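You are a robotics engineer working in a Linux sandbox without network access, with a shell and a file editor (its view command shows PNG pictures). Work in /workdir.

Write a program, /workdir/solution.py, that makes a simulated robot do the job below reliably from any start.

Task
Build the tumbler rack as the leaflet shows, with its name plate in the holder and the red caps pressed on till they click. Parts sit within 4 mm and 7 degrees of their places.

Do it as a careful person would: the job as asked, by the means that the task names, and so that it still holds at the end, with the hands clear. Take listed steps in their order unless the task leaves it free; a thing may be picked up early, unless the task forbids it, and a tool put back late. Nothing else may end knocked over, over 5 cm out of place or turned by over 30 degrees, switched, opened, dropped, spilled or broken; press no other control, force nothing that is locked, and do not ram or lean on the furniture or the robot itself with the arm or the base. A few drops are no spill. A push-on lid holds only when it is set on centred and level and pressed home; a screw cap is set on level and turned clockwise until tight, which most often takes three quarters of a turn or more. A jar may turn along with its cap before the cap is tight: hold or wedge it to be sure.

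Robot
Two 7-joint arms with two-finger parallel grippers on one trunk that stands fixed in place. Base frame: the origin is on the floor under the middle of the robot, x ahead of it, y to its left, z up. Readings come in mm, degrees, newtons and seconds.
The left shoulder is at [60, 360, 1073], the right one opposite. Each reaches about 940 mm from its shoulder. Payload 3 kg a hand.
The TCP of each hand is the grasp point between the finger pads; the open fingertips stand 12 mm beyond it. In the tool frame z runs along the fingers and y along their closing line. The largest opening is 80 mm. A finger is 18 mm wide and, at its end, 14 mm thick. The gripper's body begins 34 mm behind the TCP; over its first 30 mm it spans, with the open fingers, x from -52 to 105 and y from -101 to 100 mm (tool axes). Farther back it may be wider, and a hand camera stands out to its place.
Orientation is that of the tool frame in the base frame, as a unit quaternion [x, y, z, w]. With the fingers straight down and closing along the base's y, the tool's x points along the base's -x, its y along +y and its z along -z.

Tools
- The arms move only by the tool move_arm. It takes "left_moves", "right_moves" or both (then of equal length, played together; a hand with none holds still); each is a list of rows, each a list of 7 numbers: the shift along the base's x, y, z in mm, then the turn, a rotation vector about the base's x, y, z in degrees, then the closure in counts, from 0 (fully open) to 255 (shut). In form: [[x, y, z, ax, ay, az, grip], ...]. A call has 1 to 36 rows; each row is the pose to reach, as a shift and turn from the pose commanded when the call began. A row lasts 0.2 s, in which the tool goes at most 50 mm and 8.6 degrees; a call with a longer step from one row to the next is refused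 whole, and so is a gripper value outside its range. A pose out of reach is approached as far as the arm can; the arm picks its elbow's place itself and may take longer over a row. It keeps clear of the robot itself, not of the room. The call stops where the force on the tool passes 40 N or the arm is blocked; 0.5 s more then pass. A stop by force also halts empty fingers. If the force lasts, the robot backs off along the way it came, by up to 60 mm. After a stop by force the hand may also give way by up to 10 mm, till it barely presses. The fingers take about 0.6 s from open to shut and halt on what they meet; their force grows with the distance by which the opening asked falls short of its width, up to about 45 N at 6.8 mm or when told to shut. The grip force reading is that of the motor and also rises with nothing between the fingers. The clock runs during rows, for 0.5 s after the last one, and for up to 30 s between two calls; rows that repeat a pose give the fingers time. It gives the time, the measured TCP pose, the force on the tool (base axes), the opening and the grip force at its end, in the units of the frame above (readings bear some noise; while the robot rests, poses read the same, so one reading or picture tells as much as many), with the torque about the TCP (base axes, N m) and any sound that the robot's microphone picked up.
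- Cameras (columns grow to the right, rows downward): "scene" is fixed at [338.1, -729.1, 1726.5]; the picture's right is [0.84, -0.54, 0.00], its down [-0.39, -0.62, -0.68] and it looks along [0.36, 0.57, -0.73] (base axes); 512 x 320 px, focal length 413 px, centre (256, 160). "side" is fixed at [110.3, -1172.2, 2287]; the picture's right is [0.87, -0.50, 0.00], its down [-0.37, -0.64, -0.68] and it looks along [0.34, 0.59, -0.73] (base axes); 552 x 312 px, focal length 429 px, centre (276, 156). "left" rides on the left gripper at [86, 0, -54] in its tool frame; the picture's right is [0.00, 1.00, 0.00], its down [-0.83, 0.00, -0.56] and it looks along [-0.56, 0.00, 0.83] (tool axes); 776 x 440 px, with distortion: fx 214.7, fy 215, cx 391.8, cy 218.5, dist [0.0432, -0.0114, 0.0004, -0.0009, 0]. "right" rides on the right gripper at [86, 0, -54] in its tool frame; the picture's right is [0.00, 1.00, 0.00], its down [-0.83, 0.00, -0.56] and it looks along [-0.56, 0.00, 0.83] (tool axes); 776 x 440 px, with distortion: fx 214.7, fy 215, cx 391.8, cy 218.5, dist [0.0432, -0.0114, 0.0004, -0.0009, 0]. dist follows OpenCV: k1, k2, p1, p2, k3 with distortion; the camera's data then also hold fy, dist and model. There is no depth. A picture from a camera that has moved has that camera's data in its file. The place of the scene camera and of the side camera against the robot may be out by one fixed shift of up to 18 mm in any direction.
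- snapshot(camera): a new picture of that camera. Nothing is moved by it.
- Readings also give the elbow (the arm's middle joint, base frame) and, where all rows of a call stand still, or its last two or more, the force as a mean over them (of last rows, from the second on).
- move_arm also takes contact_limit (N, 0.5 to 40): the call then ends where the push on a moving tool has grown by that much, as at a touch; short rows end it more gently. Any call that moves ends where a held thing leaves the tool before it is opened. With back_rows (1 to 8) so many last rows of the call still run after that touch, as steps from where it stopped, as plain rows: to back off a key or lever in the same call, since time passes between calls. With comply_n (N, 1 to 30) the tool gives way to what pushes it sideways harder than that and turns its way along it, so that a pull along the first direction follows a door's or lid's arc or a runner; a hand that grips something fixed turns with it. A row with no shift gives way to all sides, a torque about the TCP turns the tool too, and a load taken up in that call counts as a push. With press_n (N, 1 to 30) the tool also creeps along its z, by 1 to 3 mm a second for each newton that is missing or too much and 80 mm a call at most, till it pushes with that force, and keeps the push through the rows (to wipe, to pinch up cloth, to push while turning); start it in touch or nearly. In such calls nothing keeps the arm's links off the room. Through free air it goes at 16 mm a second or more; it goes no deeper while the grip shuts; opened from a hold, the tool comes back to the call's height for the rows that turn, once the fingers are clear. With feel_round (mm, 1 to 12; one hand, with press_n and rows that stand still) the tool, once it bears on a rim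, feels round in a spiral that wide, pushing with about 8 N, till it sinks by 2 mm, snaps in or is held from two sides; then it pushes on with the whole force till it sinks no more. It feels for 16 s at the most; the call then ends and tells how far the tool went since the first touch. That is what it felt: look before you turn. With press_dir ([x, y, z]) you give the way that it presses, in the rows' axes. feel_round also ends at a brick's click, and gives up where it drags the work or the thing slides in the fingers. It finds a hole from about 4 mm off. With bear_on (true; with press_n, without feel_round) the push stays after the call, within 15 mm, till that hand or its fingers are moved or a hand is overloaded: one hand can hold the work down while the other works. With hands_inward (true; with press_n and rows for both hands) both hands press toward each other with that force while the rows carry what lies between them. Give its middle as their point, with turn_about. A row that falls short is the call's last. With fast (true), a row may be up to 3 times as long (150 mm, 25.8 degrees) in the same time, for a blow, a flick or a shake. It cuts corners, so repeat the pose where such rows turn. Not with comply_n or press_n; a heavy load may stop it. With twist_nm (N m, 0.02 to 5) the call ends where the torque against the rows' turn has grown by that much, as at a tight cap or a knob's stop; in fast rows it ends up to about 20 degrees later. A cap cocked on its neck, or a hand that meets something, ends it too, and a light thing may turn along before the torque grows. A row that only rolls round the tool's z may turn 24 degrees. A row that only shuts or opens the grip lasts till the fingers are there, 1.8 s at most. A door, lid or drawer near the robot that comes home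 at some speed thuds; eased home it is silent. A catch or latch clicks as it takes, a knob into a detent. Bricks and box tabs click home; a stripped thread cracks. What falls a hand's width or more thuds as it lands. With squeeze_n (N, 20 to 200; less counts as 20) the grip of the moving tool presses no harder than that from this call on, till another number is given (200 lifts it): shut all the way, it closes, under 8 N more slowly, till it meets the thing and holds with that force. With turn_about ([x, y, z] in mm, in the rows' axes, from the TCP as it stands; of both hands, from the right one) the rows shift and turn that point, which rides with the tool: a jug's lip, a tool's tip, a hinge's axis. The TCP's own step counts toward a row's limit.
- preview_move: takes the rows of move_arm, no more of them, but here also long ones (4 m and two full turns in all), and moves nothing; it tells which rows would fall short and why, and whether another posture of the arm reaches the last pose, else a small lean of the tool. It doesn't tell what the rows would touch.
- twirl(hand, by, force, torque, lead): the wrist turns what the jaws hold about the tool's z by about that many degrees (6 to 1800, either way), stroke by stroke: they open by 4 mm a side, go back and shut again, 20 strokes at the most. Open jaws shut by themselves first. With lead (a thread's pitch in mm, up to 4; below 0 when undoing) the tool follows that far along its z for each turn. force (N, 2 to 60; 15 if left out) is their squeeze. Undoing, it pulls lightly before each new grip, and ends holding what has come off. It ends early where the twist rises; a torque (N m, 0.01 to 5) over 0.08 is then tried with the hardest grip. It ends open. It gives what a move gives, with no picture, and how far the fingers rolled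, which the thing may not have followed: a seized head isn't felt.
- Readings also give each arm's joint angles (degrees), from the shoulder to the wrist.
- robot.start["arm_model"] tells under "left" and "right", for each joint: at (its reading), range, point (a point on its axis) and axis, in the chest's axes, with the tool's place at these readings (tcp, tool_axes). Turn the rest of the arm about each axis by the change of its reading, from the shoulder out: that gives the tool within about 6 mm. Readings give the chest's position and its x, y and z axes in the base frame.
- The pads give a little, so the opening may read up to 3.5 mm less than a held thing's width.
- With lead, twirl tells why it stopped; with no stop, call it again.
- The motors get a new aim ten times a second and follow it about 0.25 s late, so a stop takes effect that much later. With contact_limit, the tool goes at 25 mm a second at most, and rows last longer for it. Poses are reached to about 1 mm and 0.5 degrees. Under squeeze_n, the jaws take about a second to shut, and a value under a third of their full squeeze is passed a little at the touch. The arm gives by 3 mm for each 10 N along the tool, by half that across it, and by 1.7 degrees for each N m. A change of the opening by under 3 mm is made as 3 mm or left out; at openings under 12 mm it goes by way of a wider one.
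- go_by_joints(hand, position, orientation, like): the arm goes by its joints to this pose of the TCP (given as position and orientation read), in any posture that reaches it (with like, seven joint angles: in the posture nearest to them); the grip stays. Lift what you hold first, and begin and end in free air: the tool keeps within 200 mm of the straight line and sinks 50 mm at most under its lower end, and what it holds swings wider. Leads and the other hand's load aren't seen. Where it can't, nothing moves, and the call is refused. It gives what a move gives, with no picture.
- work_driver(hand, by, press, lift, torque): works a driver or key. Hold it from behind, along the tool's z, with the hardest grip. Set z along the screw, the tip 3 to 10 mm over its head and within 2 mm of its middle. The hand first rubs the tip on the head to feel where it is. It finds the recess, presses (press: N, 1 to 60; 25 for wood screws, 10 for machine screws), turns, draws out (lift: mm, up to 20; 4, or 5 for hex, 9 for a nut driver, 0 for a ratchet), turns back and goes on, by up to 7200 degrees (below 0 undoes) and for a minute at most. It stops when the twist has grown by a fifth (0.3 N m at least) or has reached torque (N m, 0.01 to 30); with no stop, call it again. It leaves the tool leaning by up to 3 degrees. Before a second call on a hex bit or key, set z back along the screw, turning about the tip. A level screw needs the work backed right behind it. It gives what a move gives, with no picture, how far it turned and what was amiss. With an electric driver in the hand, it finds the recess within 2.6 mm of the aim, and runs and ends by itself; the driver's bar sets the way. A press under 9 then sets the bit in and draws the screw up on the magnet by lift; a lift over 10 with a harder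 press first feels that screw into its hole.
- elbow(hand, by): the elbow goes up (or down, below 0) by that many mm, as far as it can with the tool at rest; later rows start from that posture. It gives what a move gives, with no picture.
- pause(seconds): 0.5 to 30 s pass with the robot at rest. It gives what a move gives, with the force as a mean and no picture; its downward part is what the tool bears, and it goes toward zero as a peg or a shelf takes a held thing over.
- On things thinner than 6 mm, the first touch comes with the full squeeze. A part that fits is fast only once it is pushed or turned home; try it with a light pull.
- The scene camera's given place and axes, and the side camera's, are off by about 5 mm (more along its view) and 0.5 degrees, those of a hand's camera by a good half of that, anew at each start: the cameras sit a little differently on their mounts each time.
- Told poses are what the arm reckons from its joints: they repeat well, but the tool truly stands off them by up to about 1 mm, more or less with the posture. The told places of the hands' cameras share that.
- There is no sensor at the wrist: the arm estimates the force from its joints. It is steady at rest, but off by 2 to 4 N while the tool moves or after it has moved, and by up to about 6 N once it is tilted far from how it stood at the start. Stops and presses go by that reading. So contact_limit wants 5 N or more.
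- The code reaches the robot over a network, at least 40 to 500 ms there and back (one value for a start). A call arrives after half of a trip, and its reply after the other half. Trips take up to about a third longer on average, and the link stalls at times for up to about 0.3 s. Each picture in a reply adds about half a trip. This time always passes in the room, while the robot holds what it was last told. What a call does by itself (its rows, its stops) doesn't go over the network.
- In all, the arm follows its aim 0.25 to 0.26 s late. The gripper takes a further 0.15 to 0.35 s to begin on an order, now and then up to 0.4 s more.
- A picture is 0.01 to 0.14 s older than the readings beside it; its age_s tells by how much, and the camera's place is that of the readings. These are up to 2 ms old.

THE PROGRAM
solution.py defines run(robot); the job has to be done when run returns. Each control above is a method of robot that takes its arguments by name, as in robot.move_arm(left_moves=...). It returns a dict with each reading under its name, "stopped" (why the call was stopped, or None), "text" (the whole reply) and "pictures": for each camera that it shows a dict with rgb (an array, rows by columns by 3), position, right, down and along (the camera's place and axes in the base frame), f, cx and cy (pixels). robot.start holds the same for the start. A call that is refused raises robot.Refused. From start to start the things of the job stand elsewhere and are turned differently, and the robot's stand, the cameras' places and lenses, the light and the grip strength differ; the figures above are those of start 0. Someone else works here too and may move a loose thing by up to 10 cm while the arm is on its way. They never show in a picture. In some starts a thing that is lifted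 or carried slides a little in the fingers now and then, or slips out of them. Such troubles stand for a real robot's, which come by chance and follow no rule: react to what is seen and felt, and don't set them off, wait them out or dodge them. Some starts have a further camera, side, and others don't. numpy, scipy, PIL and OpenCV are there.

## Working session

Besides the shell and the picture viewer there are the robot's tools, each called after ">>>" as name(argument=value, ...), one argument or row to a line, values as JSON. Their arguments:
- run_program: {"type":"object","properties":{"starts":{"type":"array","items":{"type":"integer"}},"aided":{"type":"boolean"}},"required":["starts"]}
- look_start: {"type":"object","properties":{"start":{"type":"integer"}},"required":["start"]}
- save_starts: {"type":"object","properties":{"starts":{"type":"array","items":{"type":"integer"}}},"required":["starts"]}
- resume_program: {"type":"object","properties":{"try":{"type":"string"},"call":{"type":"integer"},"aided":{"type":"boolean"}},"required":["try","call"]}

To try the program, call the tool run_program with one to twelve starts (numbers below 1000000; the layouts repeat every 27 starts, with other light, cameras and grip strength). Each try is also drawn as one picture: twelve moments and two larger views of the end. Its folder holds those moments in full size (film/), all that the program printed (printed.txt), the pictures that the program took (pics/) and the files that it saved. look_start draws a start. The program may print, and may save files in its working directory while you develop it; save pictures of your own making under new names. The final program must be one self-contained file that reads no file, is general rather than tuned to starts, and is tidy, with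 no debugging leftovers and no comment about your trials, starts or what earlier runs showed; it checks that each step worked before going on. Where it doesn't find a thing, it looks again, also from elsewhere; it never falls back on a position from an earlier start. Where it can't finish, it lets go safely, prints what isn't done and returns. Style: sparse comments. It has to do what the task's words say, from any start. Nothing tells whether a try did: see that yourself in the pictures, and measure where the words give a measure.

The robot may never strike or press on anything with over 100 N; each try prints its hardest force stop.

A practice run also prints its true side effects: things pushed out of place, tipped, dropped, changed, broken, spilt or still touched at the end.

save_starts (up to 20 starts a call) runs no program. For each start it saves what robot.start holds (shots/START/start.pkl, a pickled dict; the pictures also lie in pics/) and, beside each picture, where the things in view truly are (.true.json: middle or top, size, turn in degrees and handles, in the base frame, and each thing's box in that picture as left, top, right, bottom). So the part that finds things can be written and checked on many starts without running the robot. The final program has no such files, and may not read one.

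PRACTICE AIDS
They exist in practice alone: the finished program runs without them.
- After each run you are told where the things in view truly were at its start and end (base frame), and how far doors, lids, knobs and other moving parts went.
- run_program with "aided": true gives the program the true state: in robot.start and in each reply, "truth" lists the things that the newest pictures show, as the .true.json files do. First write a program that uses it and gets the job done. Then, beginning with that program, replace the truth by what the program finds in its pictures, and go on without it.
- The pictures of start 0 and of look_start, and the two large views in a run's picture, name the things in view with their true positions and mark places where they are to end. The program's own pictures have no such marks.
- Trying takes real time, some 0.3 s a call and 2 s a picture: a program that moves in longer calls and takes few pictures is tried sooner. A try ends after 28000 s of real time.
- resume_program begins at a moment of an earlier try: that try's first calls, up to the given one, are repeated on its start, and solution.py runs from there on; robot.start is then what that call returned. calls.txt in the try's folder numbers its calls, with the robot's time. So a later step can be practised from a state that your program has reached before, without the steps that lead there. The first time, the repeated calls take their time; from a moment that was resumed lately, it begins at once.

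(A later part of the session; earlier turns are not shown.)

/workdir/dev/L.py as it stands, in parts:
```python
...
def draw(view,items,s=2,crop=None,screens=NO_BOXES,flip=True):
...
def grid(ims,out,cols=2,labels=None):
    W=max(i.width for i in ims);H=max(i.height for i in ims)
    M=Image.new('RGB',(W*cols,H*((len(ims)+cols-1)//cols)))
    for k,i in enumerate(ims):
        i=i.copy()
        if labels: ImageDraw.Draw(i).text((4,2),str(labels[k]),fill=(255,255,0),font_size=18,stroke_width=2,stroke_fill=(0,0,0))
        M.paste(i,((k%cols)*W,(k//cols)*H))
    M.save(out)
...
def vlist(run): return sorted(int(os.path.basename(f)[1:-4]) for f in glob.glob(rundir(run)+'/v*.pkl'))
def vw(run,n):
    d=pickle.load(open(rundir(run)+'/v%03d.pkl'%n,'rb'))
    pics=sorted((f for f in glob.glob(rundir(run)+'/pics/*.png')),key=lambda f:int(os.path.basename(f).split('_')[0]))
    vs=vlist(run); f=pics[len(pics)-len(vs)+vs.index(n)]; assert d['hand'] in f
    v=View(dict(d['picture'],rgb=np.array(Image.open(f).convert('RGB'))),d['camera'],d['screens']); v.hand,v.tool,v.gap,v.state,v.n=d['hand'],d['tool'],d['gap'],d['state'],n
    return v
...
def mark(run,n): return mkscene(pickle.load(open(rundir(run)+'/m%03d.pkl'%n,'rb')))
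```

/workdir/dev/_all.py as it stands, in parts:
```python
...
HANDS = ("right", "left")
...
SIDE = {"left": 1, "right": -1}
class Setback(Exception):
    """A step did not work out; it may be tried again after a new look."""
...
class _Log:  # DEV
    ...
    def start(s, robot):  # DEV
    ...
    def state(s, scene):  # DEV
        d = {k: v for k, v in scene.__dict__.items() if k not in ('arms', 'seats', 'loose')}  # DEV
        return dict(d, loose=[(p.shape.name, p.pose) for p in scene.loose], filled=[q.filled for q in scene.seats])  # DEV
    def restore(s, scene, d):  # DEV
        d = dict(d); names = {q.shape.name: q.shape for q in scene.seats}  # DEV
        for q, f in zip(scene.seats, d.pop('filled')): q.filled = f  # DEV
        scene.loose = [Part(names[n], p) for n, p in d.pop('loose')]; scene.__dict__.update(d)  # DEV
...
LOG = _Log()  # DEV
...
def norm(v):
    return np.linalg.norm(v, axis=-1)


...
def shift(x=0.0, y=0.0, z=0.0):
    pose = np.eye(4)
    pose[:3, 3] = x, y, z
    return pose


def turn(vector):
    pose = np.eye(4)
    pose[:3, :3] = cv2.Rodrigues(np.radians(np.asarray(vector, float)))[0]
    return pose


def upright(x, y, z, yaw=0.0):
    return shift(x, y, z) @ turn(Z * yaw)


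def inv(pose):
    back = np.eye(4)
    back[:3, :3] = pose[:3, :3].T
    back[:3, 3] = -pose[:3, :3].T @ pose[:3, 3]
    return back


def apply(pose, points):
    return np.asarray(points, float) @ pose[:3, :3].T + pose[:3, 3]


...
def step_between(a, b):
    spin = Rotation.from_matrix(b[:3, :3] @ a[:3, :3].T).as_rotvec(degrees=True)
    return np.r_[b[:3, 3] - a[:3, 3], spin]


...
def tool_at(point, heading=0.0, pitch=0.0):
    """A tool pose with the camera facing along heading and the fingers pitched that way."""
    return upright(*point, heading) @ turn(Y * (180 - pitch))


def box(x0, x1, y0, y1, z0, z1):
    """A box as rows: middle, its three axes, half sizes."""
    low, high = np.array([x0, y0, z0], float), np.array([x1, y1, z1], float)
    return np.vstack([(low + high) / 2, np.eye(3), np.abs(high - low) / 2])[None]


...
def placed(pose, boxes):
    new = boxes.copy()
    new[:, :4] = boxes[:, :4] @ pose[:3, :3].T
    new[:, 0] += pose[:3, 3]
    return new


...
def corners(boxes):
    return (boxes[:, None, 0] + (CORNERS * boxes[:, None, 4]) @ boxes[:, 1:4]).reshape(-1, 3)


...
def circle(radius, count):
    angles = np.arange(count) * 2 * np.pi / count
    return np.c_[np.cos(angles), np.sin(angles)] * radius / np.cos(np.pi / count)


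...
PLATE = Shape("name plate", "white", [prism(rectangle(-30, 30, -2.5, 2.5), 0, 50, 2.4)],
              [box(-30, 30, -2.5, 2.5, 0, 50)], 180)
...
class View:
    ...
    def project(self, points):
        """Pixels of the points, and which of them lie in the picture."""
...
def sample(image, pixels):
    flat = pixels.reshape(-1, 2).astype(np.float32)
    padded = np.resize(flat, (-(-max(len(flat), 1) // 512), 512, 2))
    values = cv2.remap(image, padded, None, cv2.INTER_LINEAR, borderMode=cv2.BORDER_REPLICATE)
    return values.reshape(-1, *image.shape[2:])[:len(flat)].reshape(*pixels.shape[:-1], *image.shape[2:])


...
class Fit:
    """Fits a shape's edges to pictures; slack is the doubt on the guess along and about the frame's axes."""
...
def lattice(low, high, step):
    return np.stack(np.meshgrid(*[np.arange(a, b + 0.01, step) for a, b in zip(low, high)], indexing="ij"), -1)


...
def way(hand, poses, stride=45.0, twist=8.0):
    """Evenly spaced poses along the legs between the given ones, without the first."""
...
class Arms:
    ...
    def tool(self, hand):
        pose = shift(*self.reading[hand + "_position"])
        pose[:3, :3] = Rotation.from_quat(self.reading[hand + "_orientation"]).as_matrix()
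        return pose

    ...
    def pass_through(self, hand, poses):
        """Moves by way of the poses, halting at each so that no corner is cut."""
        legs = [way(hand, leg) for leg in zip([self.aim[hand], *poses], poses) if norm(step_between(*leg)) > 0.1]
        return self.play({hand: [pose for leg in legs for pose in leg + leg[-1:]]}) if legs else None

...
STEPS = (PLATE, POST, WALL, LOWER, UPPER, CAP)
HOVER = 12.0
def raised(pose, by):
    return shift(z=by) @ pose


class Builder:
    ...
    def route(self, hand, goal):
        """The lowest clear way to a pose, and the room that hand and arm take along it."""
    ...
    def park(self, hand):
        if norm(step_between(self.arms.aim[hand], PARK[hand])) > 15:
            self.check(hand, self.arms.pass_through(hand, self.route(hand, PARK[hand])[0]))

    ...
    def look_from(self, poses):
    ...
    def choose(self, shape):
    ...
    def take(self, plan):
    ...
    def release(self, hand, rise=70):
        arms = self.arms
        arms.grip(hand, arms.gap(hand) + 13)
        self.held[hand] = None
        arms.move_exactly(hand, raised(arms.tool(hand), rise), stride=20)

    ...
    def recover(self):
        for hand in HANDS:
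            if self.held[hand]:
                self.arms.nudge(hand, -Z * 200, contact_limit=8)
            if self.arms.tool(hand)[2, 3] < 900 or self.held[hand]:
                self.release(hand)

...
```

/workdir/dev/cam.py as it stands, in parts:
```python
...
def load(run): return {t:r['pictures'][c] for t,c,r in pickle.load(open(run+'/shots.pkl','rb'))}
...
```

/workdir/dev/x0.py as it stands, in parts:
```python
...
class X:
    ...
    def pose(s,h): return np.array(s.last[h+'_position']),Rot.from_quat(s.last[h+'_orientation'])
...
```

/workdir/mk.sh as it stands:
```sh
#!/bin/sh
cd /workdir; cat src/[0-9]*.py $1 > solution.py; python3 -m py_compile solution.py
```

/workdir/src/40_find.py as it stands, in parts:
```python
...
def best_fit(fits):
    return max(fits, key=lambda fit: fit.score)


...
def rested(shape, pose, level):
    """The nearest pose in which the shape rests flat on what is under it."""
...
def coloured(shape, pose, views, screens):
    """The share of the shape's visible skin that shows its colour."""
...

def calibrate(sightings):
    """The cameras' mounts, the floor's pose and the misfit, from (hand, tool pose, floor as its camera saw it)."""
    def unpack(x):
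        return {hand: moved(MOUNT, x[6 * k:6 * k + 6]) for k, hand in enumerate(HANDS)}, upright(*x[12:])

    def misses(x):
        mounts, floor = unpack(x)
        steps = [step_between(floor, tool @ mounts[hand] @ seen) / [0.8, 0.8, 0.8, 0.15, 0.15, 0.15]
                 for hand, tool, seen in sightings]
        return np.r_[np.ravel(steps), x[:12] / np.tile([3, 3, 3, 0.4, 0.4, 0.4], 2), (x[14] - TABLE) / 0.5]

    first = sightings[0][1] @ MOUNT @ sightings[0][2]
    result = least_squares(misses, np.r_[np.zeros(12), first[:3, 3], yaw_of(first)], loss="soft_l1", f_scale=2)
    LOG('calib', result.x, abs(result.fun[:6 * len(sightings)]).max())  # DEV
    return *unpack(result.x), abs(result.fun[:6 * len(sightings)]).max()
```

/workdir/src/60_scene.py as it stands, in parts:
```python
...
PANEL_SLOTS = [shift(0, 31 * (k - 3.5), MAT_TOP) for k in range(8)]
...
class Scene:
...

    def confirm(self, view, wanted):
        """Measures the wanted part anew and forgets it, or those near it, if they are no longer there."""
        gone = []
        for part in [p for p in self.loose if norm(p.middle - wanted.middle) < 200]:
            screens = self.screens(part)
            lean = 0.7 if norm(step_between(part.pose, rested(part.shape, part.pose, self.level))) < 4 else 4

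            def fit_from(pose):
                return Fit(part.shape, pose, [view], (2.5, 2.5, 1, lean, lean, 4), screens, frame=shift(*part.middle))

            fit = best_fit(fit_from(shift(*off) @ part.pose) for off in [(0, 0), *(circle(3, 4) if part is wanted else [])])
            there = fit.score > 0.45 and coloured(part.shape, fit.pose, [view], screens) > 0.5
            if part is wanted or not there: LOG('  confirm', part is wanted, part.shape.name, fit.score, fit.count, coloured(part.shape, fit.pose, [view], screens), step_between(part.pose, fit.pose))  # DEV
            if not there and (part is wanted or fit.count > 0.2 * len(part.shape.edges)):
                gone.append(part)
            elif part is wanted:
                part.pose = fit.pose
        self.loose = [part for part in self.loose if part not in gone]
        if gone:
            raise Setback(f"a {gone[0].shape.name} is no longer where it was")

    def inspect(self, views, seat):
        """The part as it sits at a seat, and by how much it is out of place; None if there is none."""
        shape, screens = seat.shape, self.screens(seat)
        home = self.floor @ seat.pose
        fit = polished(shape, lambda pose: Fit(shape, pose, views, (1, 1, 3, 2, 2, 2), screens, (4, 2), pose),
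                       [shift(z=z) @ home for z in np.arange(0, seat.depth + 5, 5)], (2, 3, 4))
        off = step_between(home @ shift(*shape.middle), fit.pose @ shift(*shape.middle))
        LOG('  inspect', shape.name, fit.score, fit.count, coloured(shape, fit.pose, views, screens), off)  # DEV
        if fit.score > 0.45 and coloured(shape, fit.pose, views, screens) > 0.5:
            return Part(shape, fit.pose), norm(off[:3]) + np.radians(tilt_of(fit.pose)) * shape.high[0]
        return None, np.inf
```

>>> resume_program(
  try="011_start15",
  call=1,
)

```text
start 15: the program ran to its end; ended at 30 s after 28 calls; force stops 0; side effects: none; picture: runs/012_start15/film.png
truly, at the start (base frame, mm): rack floor middle [776.0, 31.0, 752.0], turned -87.0 degrees; corner post middle [865.0, -192.0, 803.0], turned -90.0 degrees; corner post middle [804.0, -431.0, 793.0], turned 63.0 degrees; corner post middle [780.0, -370.0, 801.0], turned 136.0 degrees; corner post middle [940.0, -363.0, 793.0], turned 158.0 degrees; rack wall middle [777.0, 452.0, 788.0], turned -4.0 degrees; rack wall middle [775.0, 422.0, 788.0], turned -4.0 degrees; rack wall middle [773.0, 391.0, 788.0], turned -4.0 degrees; rack wall middle [770.0, 360.0, 788.0], turned -4.0 degrees; lower divider middle [768.0, 329.0, 787.0], turned -4.0 degrees; upper divider middle [763.0, 267.0, 787.0], turned -4.0 degrees; lower divider middle [766.0, 298.0, 787.0], turned -4.0 degrees; upper divider middle [761.0, 236.0, 787.0], turned -4.0 degrees; name plate middle [685.0, -285.0, 773.0], turned -90.0 degrees; post cap middle [766.0, -173.0, 755.0], turned 135.0 degrees; post cap middle [775.0, -254.0, 755.0], turned -90.0 degrees
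truly, at the end (base frame, mm): rack floor middle [776.0, 31.0, 752.0], turned -87.0 degrees; corner post middle [865.0, -192.0, 803.0], turned -90.0 degrees; corner post middle [804.0, -431.0, 793.0], turned 63.0 degrees; corner post middle [780.0, -370.0, 801.0], turned 136.0 degrees; corner post middle [940.0, -363.0, 793.0], turned 158.0 degrees; rack wall middle [777.0, 452.0, 788.0], turned -4.0 degrees; rack wall middle [775.0, 422.0, 788.0], turned -4.0 degrees; rack wall middle [773.0, 391.0, 788.0], turned -4.0 degrees; rack wall middle [770.0, 360.0, 788.0], turned -4.0 degrees; lower divider middle [768.0, 329.0, 787.0], turned -4.0 degrees; upper divider middle [763.0, 267.0, 787.0], turned -4.0 degrees; lower divider middle [766.0, 298.0, 787.0], turned -4.0 degrees; upper divider middle [761.0, 236.0, 787.0], turned -4.0 degrees; name plate middle [685.0, -285.0, 773.0], turned -90.0 degrees; post cap middle [766.0, -173.0, 755.0], turned 135.0 degrees; post cap middle [775.0, -254.0, 755.0], turned -90.0 degrees
[-0.3  0.5  0.7  0.   0.  -0. ] [9.6, 22.7, 8.2, 113.4, 100.5, 76.0, -137.6]
facing 0 90 7 every row is in reach
facing 0 -90 13 every row is in reach
facing 20 90 7 every row is in reach
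facing 20 -90 13 every row is in reach
facing 40 90 7 every row is in reach
facing 40 -90 13 every row is in reach
facing 60 90 7 every row is in reach
facing 60 -90 13 every row is in reach
[ 1.1 -0.5  0.4 -0.1  0.2 -0. ] [5.2, 20.5, 5.8, 116.5, 96.4, 81.2, -47.6]
[-0.1  0.2  0.3 -0.1  0.  -0.2] None r_gap: 44.0
right_finger_force: 0.1
right_joint angles: [9.1, 22.6, 8.9, 113.4, 100.3, 75.5, -47.6]
right_elbow: [252.1, -316.0, 1332.9]
right joints allow a turn about the tool's z of: [160.0, -160.0]
chest position: [0.1, 0.1, 1073.1]
chest axes: [[1.0, 0.0, 0.0], [0.0, 1.0, 0.0], [0.0, 0.0, 1.0]]
[ 0.3 -0.4 -0.2  0.2  0.2  0.4] [24.8, 13.7, 5.6, 116.3, 61.3, 42.4, -14.2]
panel 30 0 6 every row is in reach
panel 30 180 10 right hand would fall short: row 8, 9, 10 (row 8: joint 7 at its end (1 is at the shoulder); short by 4.0 mm and 42.0 degrees; another posture of the 
panel 60 0 6 every row is in reach
panel 60 180 10 right hand would fall short: row 8, 9, 10 (row 8: joint 7 at its end (1 is at the shoulder); short by 5.0 mm and 45.0 degrees; another posture of the 
panel 90 0 6 every row is in reach
panel 90 180 10 right hand would fall short: row 8, 9, 10 (row 8: joint 7 at its end (1 is at the shoulder); short by 6.0 mm and 49.0 degrees; another posture of the 
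panel 120 0 6 every row is in reach
panel 120 180 10 right hand would fall short: row 8, 9, 10 (row 8: joint 7 at its end (1 is at the shoulder); short by 7.0 mm and 56.0 degrees; another posture of the 
[-4.0, -6.4, -4.3, 135.7, -0.4, 50.5, -7.9]
[-4.0, -6.4, -4.3, 135.7, -0.4, 50.5, -7.9] 28.9 None
[4.2, -6.5, -12.4, 135.6, -1.6, 50.7, -7.4]
[-2.5, -6.4, -5.7, 135.6, -0.7, 50.6, -8.0] 30.0 None
```

```bash
cd /workdir; python3 - <<'E'
p='src/60_scene.py'; s=open(p).read()
a=s.index('    def confirm(self'); b=s.index('    def inspect(self')
s=s[:a]+'''    def confirm(self, view, part):
        """Measures a loose part anew, or forgets it if it is no longer there."""
        screens = self.screens(part)
        lean = 0.7 if norm(step_between(part.pose, rested(part.shape, part.pose, self.level))) < 4 else 2

        def fit_from(pose):
            return Fit(part.shape, pose, [view], (2.5, 2.5, 1, lean, lean, 4), screens, frame=shift(*part.middle))

        fit = best_fit(fit_from(shift(*off) @ part.pose) for off in [(0, 0), *circle(3, 4)])
        LOG('  confirm', part.shape.name, fit.score, fit.count, coloured(part.shape, fit.pose, [view], screens), step_between(part.pose, fit.pose))  # DEV
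        if not is_there(part.shape, fit, [view], screens):
            self.loose.remove(part)
            raise Setback(f"the {part.shape.name} is no longer where it was")
        part.pose = fit.pose

'''+s[b:]
s=s.replace("        if fit.score > 0.45 and coloured(shape, fit.pose, views, screens) > 0.5:","        if is_there(shape, fit, views, screens):")
open(p,'w').write(s)
p='src/40_find.py'; s=open(p).read()
s=s.replace('''def calibrate(''','''def is_there(shape, fit, views, screens):
    return fit.score > 0.45 and fit.score + coloured(shape, fit.pose, views, screens) > 1.1


def calibrate(''')
open(p,'w').write(s)
E
cd dev; cat > t20.py <<'E'
from L import *
r='011_start17'
n=[n for n in vlist('011_start15') if n>179][0]
ims=[]
for v,crop in ((vw(r,253),(200,60,460,260)),(vw('011_start15',n),(370,20,600,290)),(vw(r,251),(380,60,620,270))):
    m=v.state['mats']['left']
    im=Image.fromarray(v.picture['rgb']).point(lambda x:min(255,x*2)).resize((776*3,440*3),Image.BICUBIC); d=ImageDraw.Draw(im)
    for x in (-70,70):
        for k in (7,4):
            b=placed(m@PANEL_SLOTS[k],box(x-8,x+8,-10,10,0,18)); c=corners(b); px=(v.project(c)[0]+.5)*3
            for i in range(8):
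                for j in (1,2,4):
                    if i&j==0: d.line([*px[i],*px[i|j]],fill=(255,255,0))
    ims.append(im.crop([c*3 for c in crop]).rotate(180).resize((520,480)))
grid(ims,'/workdir/v/a.png',3)
E
python3 t20.py; cd ..; ./mk.sh; cp runs/011_start15/m220.pkl /tmp/m.pkl; python3 - <<'E'
import pickle
a=pickle.load(open('/workdir/runs/011_start15/m179.pkl','rb')); b=pickle.load(open('/workdir/runs/011_start15/m250.pkl','rb'))
b['loose']+=[p for p in a['loose'] if p[0]=='upper divider' and p[1][1,3]>250]
pickle.dump(b,open('/workdir/resume.pkl','wb')); print([p[0] for p in b['loose']])
E
```

```text
['post cap', 'post cap', 'post cap', 'post cap', 'upper divider']
```

View /workdir/v/a.png

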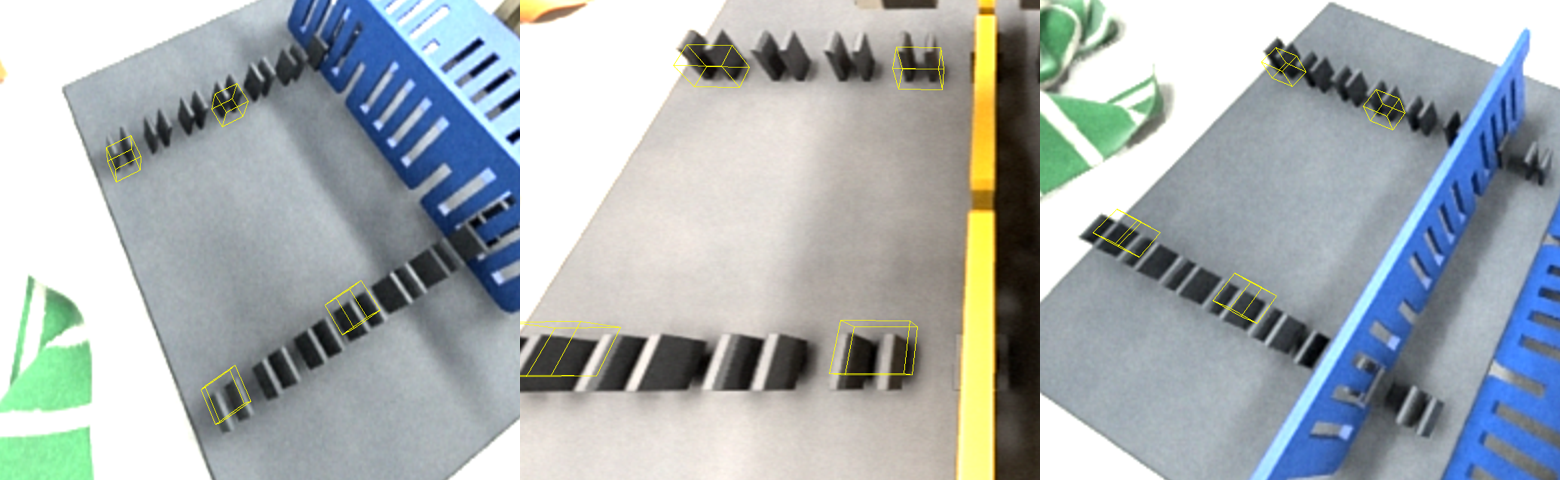

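>>> resume_program(
  try="011_start15",
  call=250,
)

```text
start 15: the program ran to its end; ended at 422 s after 36 calls; force stops 0; side effects: none; picture: runs/013_start15/film.png
truly, at the start (base frame, mm): rack floor middle [776.0, 31.0, 752.0], turned -87.0 degrees; corner post middle [865.0, -192.0, 803.0], turned -90.0 degrees; corner post middle [804.0, -431.0, 793.0], turned 63.0 degrees; corner post middle [780.0, -370.0, 801.0], turned 136.0 degrees; corner post middle [940.0, -363.0, 793.0], turned 158.0 degrees; rack wall middle [777.0, 452.0, 788.0], turned -4.0 degrees; rack wall middle [775.0, 422.0, 788.0], turned -4.0 degrees; rack wall middle [773.0, 391.0, 788.0], turned -4.0 degrees; rack wall middle [770.0, 360.0, 788.0], turned -4.0 degrees; lower divider middle [768.0, 329.0, 787.0], turned -4.0 degrees; upper divider middle [763.0, 267.0, 787.0], turned -4.0 degrees; lower divider middle [766.0, 298.0, 787.0], turned -4.0 degrees; upper divider middle [761.0, 236.0, 787.0], turned -4.0 degrees; name plate middle [685.0, -285.0, 773.0], turned -90.0 degrees; post cap middle [766.0, -173.0, 755.0], turned 135.0 degrees; post cap middle [775.0, -254.0, 755.0], turned -90.0 degrees
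truly, at the end (base frame, mm): rack floor middle [692.0, 2.0, 752.0], turned -88.0 degrees; corner post middle [813.0, 124.0, 800.0], turned -88.0 degrees; corner post middle [577.0, 116.0, 800.0], turned 92.0 degrees; corner post middle [822.0, -111.0, 800.0], turned -177.0 degrees; corner post middle [586.0, -120.0, 800.0], turned -178.0 degrees; rack wall middle [582.0, -2.0, 804.0], turned -88.0 degrees; rack wall middle [696.0, 120.0, 804.0], turned 2.0 degrees; rack wall middle [704.0, -116.0, 804.0], turned 2.0 degrees; rack wall middle [818.0, 6.0, 804.0], turned -88.0 degrees; lower divider middle [739.0, 3.0, 803.0], turned -88.0 degrees; upper divider middle [763.0, 267.0, 787.0], turned -4.0 degrees; lower divider middle [661.0, 0.0, 803.0], turned -88.0 degrees; upper divider middle [701.0, -37.0, 803.0], turned 2.0 degrees; name plate middle [557.0, -3.0, 771.0], turned -88.0 degrees; post cap middle [766.0, -173.0, 755.0], turned 135.0 degrees; post cap middle [775.0, -254.0, 755.0], turned -90.0 degrees
Setback: a upper divider slipped out.
Setback: no upper divider can be taken.
Setback: no upper divider can be taken.
Not done: upper divider, post cap, post cap, post cap, post cap
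```

```bash
cd /workdir; head -14 runs/013_start15/log.txt | cut -c1-330; cd dev; cat > t20.py <<'E'
from L import *
r='013'
grid([draw(vw(r,n),[],1) for n in vlist(r)[:4]],'/workdir/v/a.png')
E
python3 t20.py
```

```text
MARK 0 603 s real
PLAN upper divider left 1.03 from [763.2 267.1 748. ] yaw -4.3 tilt 0.0 to [697.3  41.2 764. ] yaw 2.2 tilt 0.0  grasp [ 0.  0. 71.] (np.float64(5.0), 16, 0.0) [-0.  -0.   0.  -4.3] [ 0.  -0.   0.   2.2] 96.31 93.92
      #1 t384 r 16 [ 540. -430. 1010.] [ 0. -0.  0.] err [-0.5  0.  -0.2  0.  -0.2 -0. ] F [-2.3 -0.2  0.8] gap 79.80 q [ 32  -8 -40 136  -7  51  -3]  
      #3 t386 l 8 [763.2 267.1 874. ] [-0. -0. -4.] err [-0.6  0.9 -0.4 -0.1  0.1  0. ] F [-0.6 -0.1  2.2] gap 17.70 q [ 0 42 10 87 -8 52  8]  
      view #4 left
  confirm upper divider 0.93 135 1.00 [-0.5 -1.9  0.2 -1.   0.3  0.1]
      #5 t388 l 2 [763.1 266.5 846.8] [-1.  0. -4.] err [ 0.2 -0.2  0.7  0.4  0.  -0.2] F [-0.8  0.4  2.8] gap 17.70 q [ 0 44 10 87 -8 50  7]  
      #6 t389 l 2 [763.1 266.5 819.2] [-1.  0. -4.] err [ 0.1  0.4 -0.8 -0.1 -0.2  0.3] F [ 0.1 -0.9  3.3] gap 17.70 q [ 0 47  9 87 -8 47  8] {'contact_limit': 8} 
      #7 t390 l 1 [763.2 266.6 819. ] [-1.  0. -4.] err [ 0.1  0.6 -0.6  0.  -0.1  0.1] F [0.6 0.  3.5] gap 4.70 q [ 0 47  9 87 -8 47  8]  
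      #8 t392 l 3 [763.2 266.8 846.8] [-1.  0. -4.] err [-0.6  0.4 -0.5 -0.1 -0.1  0.2] F [-0.6 -0.8  1.3] gap 0.00 q [-1 44 10 88 -8 49  7]  stopped in row 3 (left hand): the held thing left the tool; the commanded pose is now the measured one
SETBACK a upper divider slipped out
      #9 t393 l 1 [762.6 267.2 846.3] [-1.  0. -4.] err [0.2 0.  0.2 0.  0.  0. ] F [-0.6 -0.9  1.4] gap 13.00 q [-1 44 10 88 -8 49  7]  
      #10 t394 l 4 [762.8 267.2 916.5] [-1.  0. -4.] err [-0.6 -0.5 -0.8  0.  -0.  -0. ] F [-0.7 -0.9  3.1] gap 13.00 q [-1 38 10 87 -6 56  7]  
MARK 10 619 s real
```

View /workdir/v/a.png

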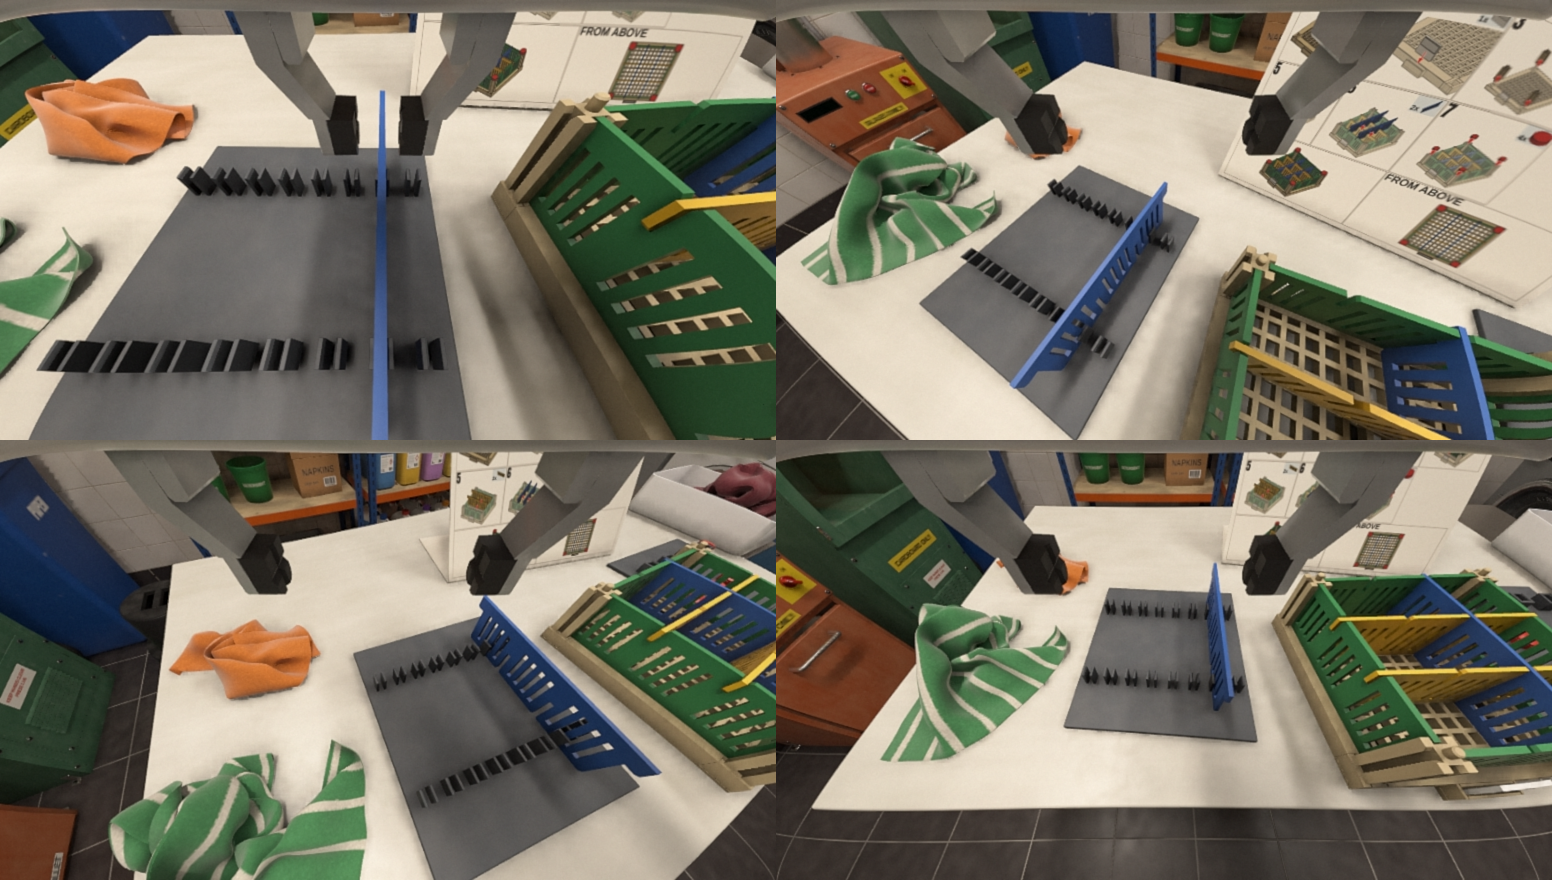

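```bash
cd /workdir; cat > dev/dropdata.py <<'E'

LOOKOUTS = [(620, 180, -20), (750, 240, -95), (610, 20, 0), (740, 90, 55), (620, 380, -30), (770, 400, -10)]
def run(robot):
    import json
    cfg = json.load(open('/workdir/cfg.json'))
    robot = LOG.start(robot)
    b = Builder(robot); sc, a = b.scene, b.arms
    LOG.restore(sc, pickle.load(open('/workdir/resume.pkl', 'rb')))
    names = {s.name: s for s in STEPS}
    for group in cfg['groups']:
        for name, frac in group:
            try:
                plan = b.choose(names[name]); b.take(plan); h = plan.hand
                goal = raised(plan.target, (plan.seat.depth if plan.seat else 20) + HOVER) @ inv(b.held[h].pose)
                up, over, _ = b.route(h, goal)[0]
                w = way(h, [up, over], 10, 3)
                a.pass_through(h, [up, w[int(frac * (len(w) - 1))]])
                LOG('DROP', name, a.tool(h) @ b.held[h].pose)
                b.release(h)
                if plan.seat and name == 'corner post': plan.seat.shape = PLATE
            except Setback as e:
                print(e); b.recover()
        for h in HANDS: b.park(h)
        for x, y, hd in LOOKOUTS:
            if y > 150:
                b.look_from({h: tool_at((x, y * s, 985), hd * s) for h, s in SIDE.items()})
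        for h, s in SIDE.items():
            for x, y, hd in LOOKOUTS:
                if y < 150: b.look_from({h: tool_at((x, y * s, 985), hd * s)})
            b.park(h)
E
cp runs/011_start15/m032.pkl resume.pkl; echo '{"groups":[[["name plate",0.32],["corner post",0.5],["corner post",0.6],["post cap",0.5],["post cap",0.3],["rack wall",0.15],["lower divider",0.6],["upper divider",0.2]]]}' > cfg.json; ./mk.sh dev/dropdata.py
```

```text
(no output)
```

>>> resume_program(
  try="011_start15",
  call=32,
)

```text
start 15: the program ran to its end; ended at 204 s after 102 calls; force stops 0; side effects: none; picture: runs/014_start15/film.png
truly, at the start (base frame, mm): rack floor middle [776.0, 31.0, 752.0], turned -87.0 degrees; corner post middle [865.0, -192.0, 803.0], turned -90.0 degrees; corner post middle [804.0, -431.0, 793.0], turned 63.0 degrees; corner post middle [780.0, -370.0, 801.0], turned 136.0 degrees; corner post middle [940.0, -363.0, 793.0], turned 158.0 degrees; rack wall middle [777.0, 452.0, 788.0], turned -4.0 degrees; rack wall middle [775.0, 422.0, 788.0], turned -4.0 degrees; rack wall middle [773.0, 391.0, 788.0], turned -4.0 degrees; rack wall middle [770.0, 360.0, 788.0], turned -4.0 degrees; lower divider middle [768.0, 329.0, 787.0], turned -4.0 degrees; upper divider middle [763.0, 267.0, 787.0], turned -4.0 degrees; lower divider middle [766.0, 298.0, 787.0], turned -4.0 degrees; upper divider middle [761.0, 236.0, 787.0], turned -4.0 degrees; name plate middle [685.0, -285.0, 773.0], turned -90.0 degrees; post cap middle [766.0, -173.0, 755.0], turned 135.0 degrees; post cap middle [775.0, -254.0, 755.0], turned -90.0 degrees
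truly, at the end (base frame, mm): rack floor middle [694.0, 2.0, 752.0], turned -88.0 degrees; corner post middle [922.0, -29.0, 754.0], turned -87.0 degrees; corner post middle [804.0, -431.0, 793.0], turned 63.0 degrees; corner post middle [840.0, -144.0, 760.0], turned 94.0 degrees; corner post middle [940.0, -363.0, 793.0], turned 158.0 degrees; rack wall middle [777.0, 452.0, 788.0], turned -4.0 degrees; rack wall middle [775.0, 422.0, 788.0], turned -4.0 degrees; rack wall middle [773.0, 391.0, 788.0], turned -4.0 degrees; rack wall middle [766.0, 264.0, 829.0], turned -19.0 degrees; lower divider middle [768.0, 329.0, 787.0], turned -4.0 degrees; upper divider middle [764.0, 267.0, 787.0], turned -4.0 degrees; lower divider middle [766.0, 298.0, 787.0], turned -4.0 degrees; upper divider middle [761.0, 237.0, 787.0], turned -4.0 degrees; name plate middle [644.0, -194.0, 773.0], turned -89.0 degrees; post cap middle [766.0, -174.0, 755.0], turned 135.0 degrees; post cap middle [738.0, -149.0, 753.0], turned -105.0 degrees
the left arm was stopped
the upper divider is no longer where it was
```

```bash
cd /workdir/dev; grep -e DROP -e "left the tool" ../runs/014*/log.txt | cut -c1-150; cat > t20.py <<'E'
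from L import *
r=sys.argv[1]
ns=[int(a) for a in sys.argv[2:]] or vlist(r)[-12:]
print(ns)
grid([draw(vw(r,n),[],0.66 if len(ns)>4 else 1) for n in ns],'/workdir/v/a.png',3 if len(ns)>4 else 2,ns)
E
python3 t20.py 014
```

```text
DROP name plate [ 643.6 -192.9  790.3] yaw 90.6 tilt 0.6
DROP corner post [838.6 -28.8 790.9] yaw 91.3 tilt 0.2
DROP corner post [ 804.5 -216.4  790.8] yaw -16.4 tilt 0.9
DROP post cap [ 676.9 -247.8  787.1] yaw -2.4 tilt 0.3
DROP post cap [ 785.4 -140.2  803.1] yaw -0.2 tilt 2.8
DROP rack wall [781.8 302.7 851.5] yaw -16.5 tilt 1.2
[82, 83, 85, 86, 88, 89, 91, 92, 94, 96, 99, 101]
```

View /workdir/v/a.png

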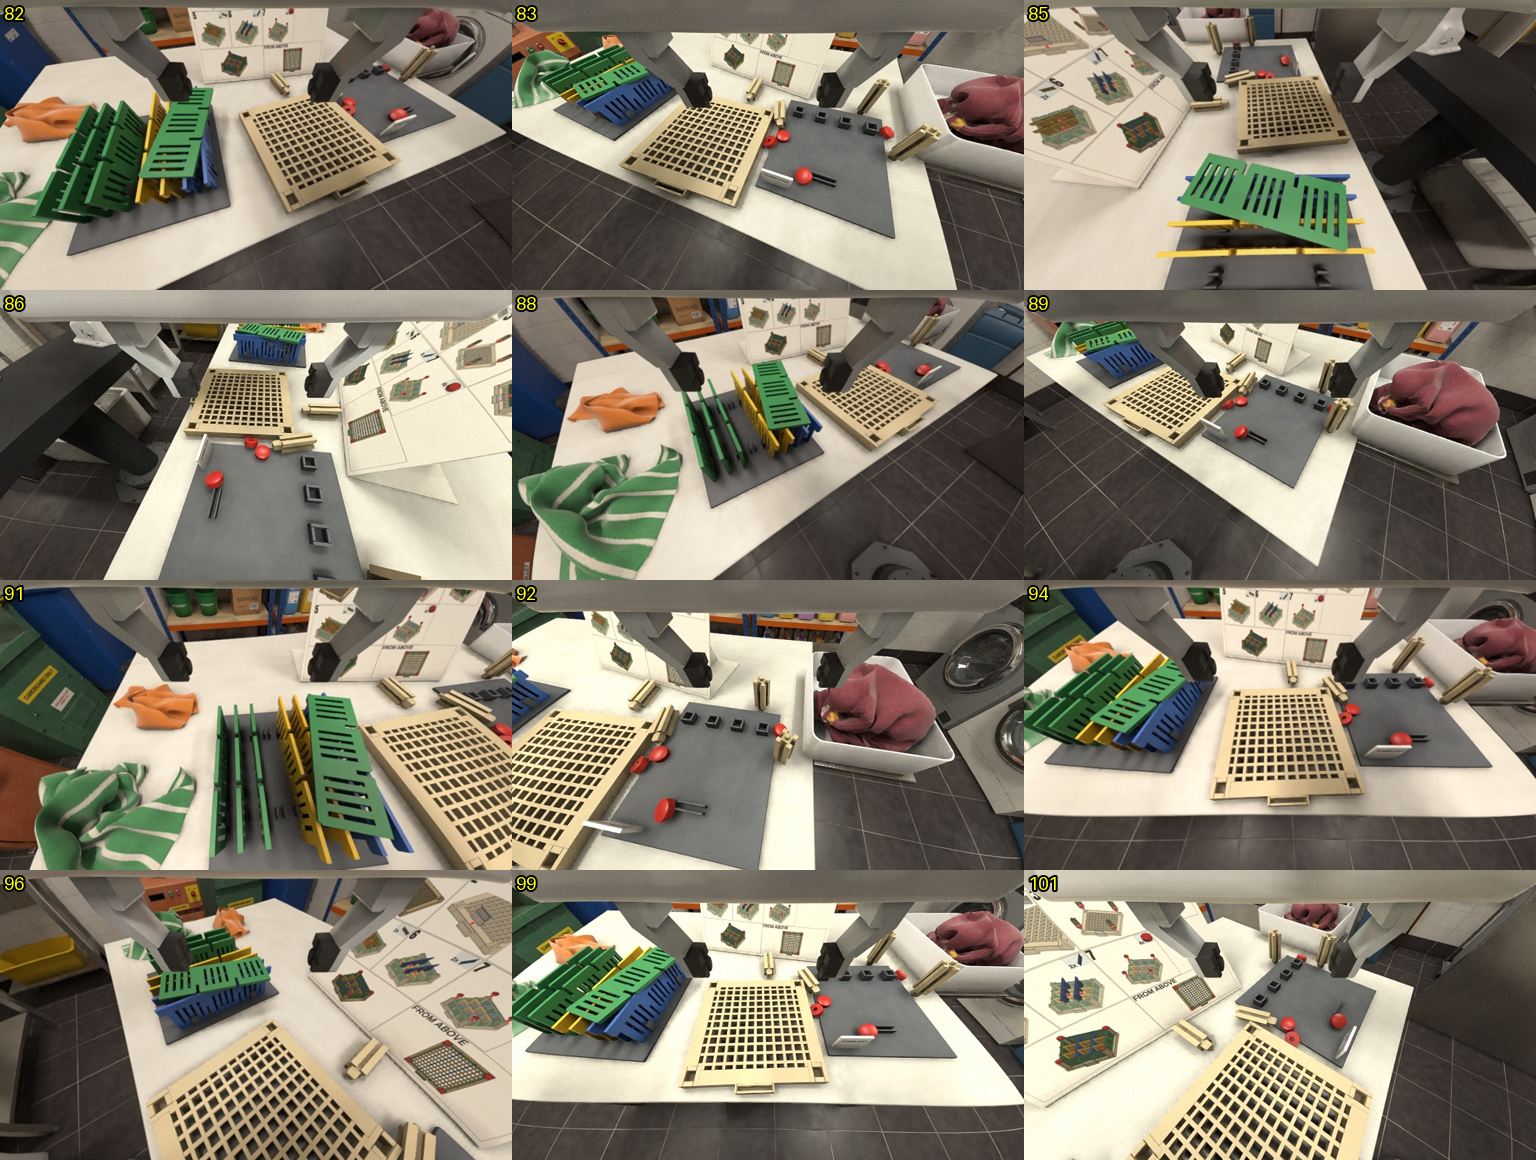

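```bash
cd /workdir/dev; cat > t21.py <<'E'
from L import *
def ortho(v,pose,w,h,s=5):
    g=lattice((-w,-h,0),(w,h,0),1/s)[:,:,0].transpose(1,0,2)[::-1]
    return Image.fromarray(np.uint8(sample(np.float32(v.picture['rgb']),v.project(apply(pose,g))[0])))
ims=[]
for n in (92,101,86,83):
    v=vw('014',n); px=v.project(np.array([750,-160,755.]))[0]
    ims.append(draw(v,[],6,(px[0]-36,px[1]-26,px[0]+36,px[1]+26)))
for r,ns in (('011_start15',(3,)),('011_start17',(3,))):
    for n in ns:
        v=vw(r,n); sc=mark(r,11); v.camera=v.tool@sc.mounts[v.hand]
        P=[p for p in sc.loose if p.shape is PLATE][0]
        ims.append(ortho(v,P.pose@shift(0,2.5,25)@turn(Z*180)@turn(X*90),43,31))
for n in (83,99):
    ims.append(ortho(vw('014',n),upright(644,-194,748,91)@shift(0,2.5,25)@turn(Z*180)@turn(X*90),43,31))
grid(ims,'/workdir/v/a.png',4)
E
python3 t21.py
```

```text
(no output)
```

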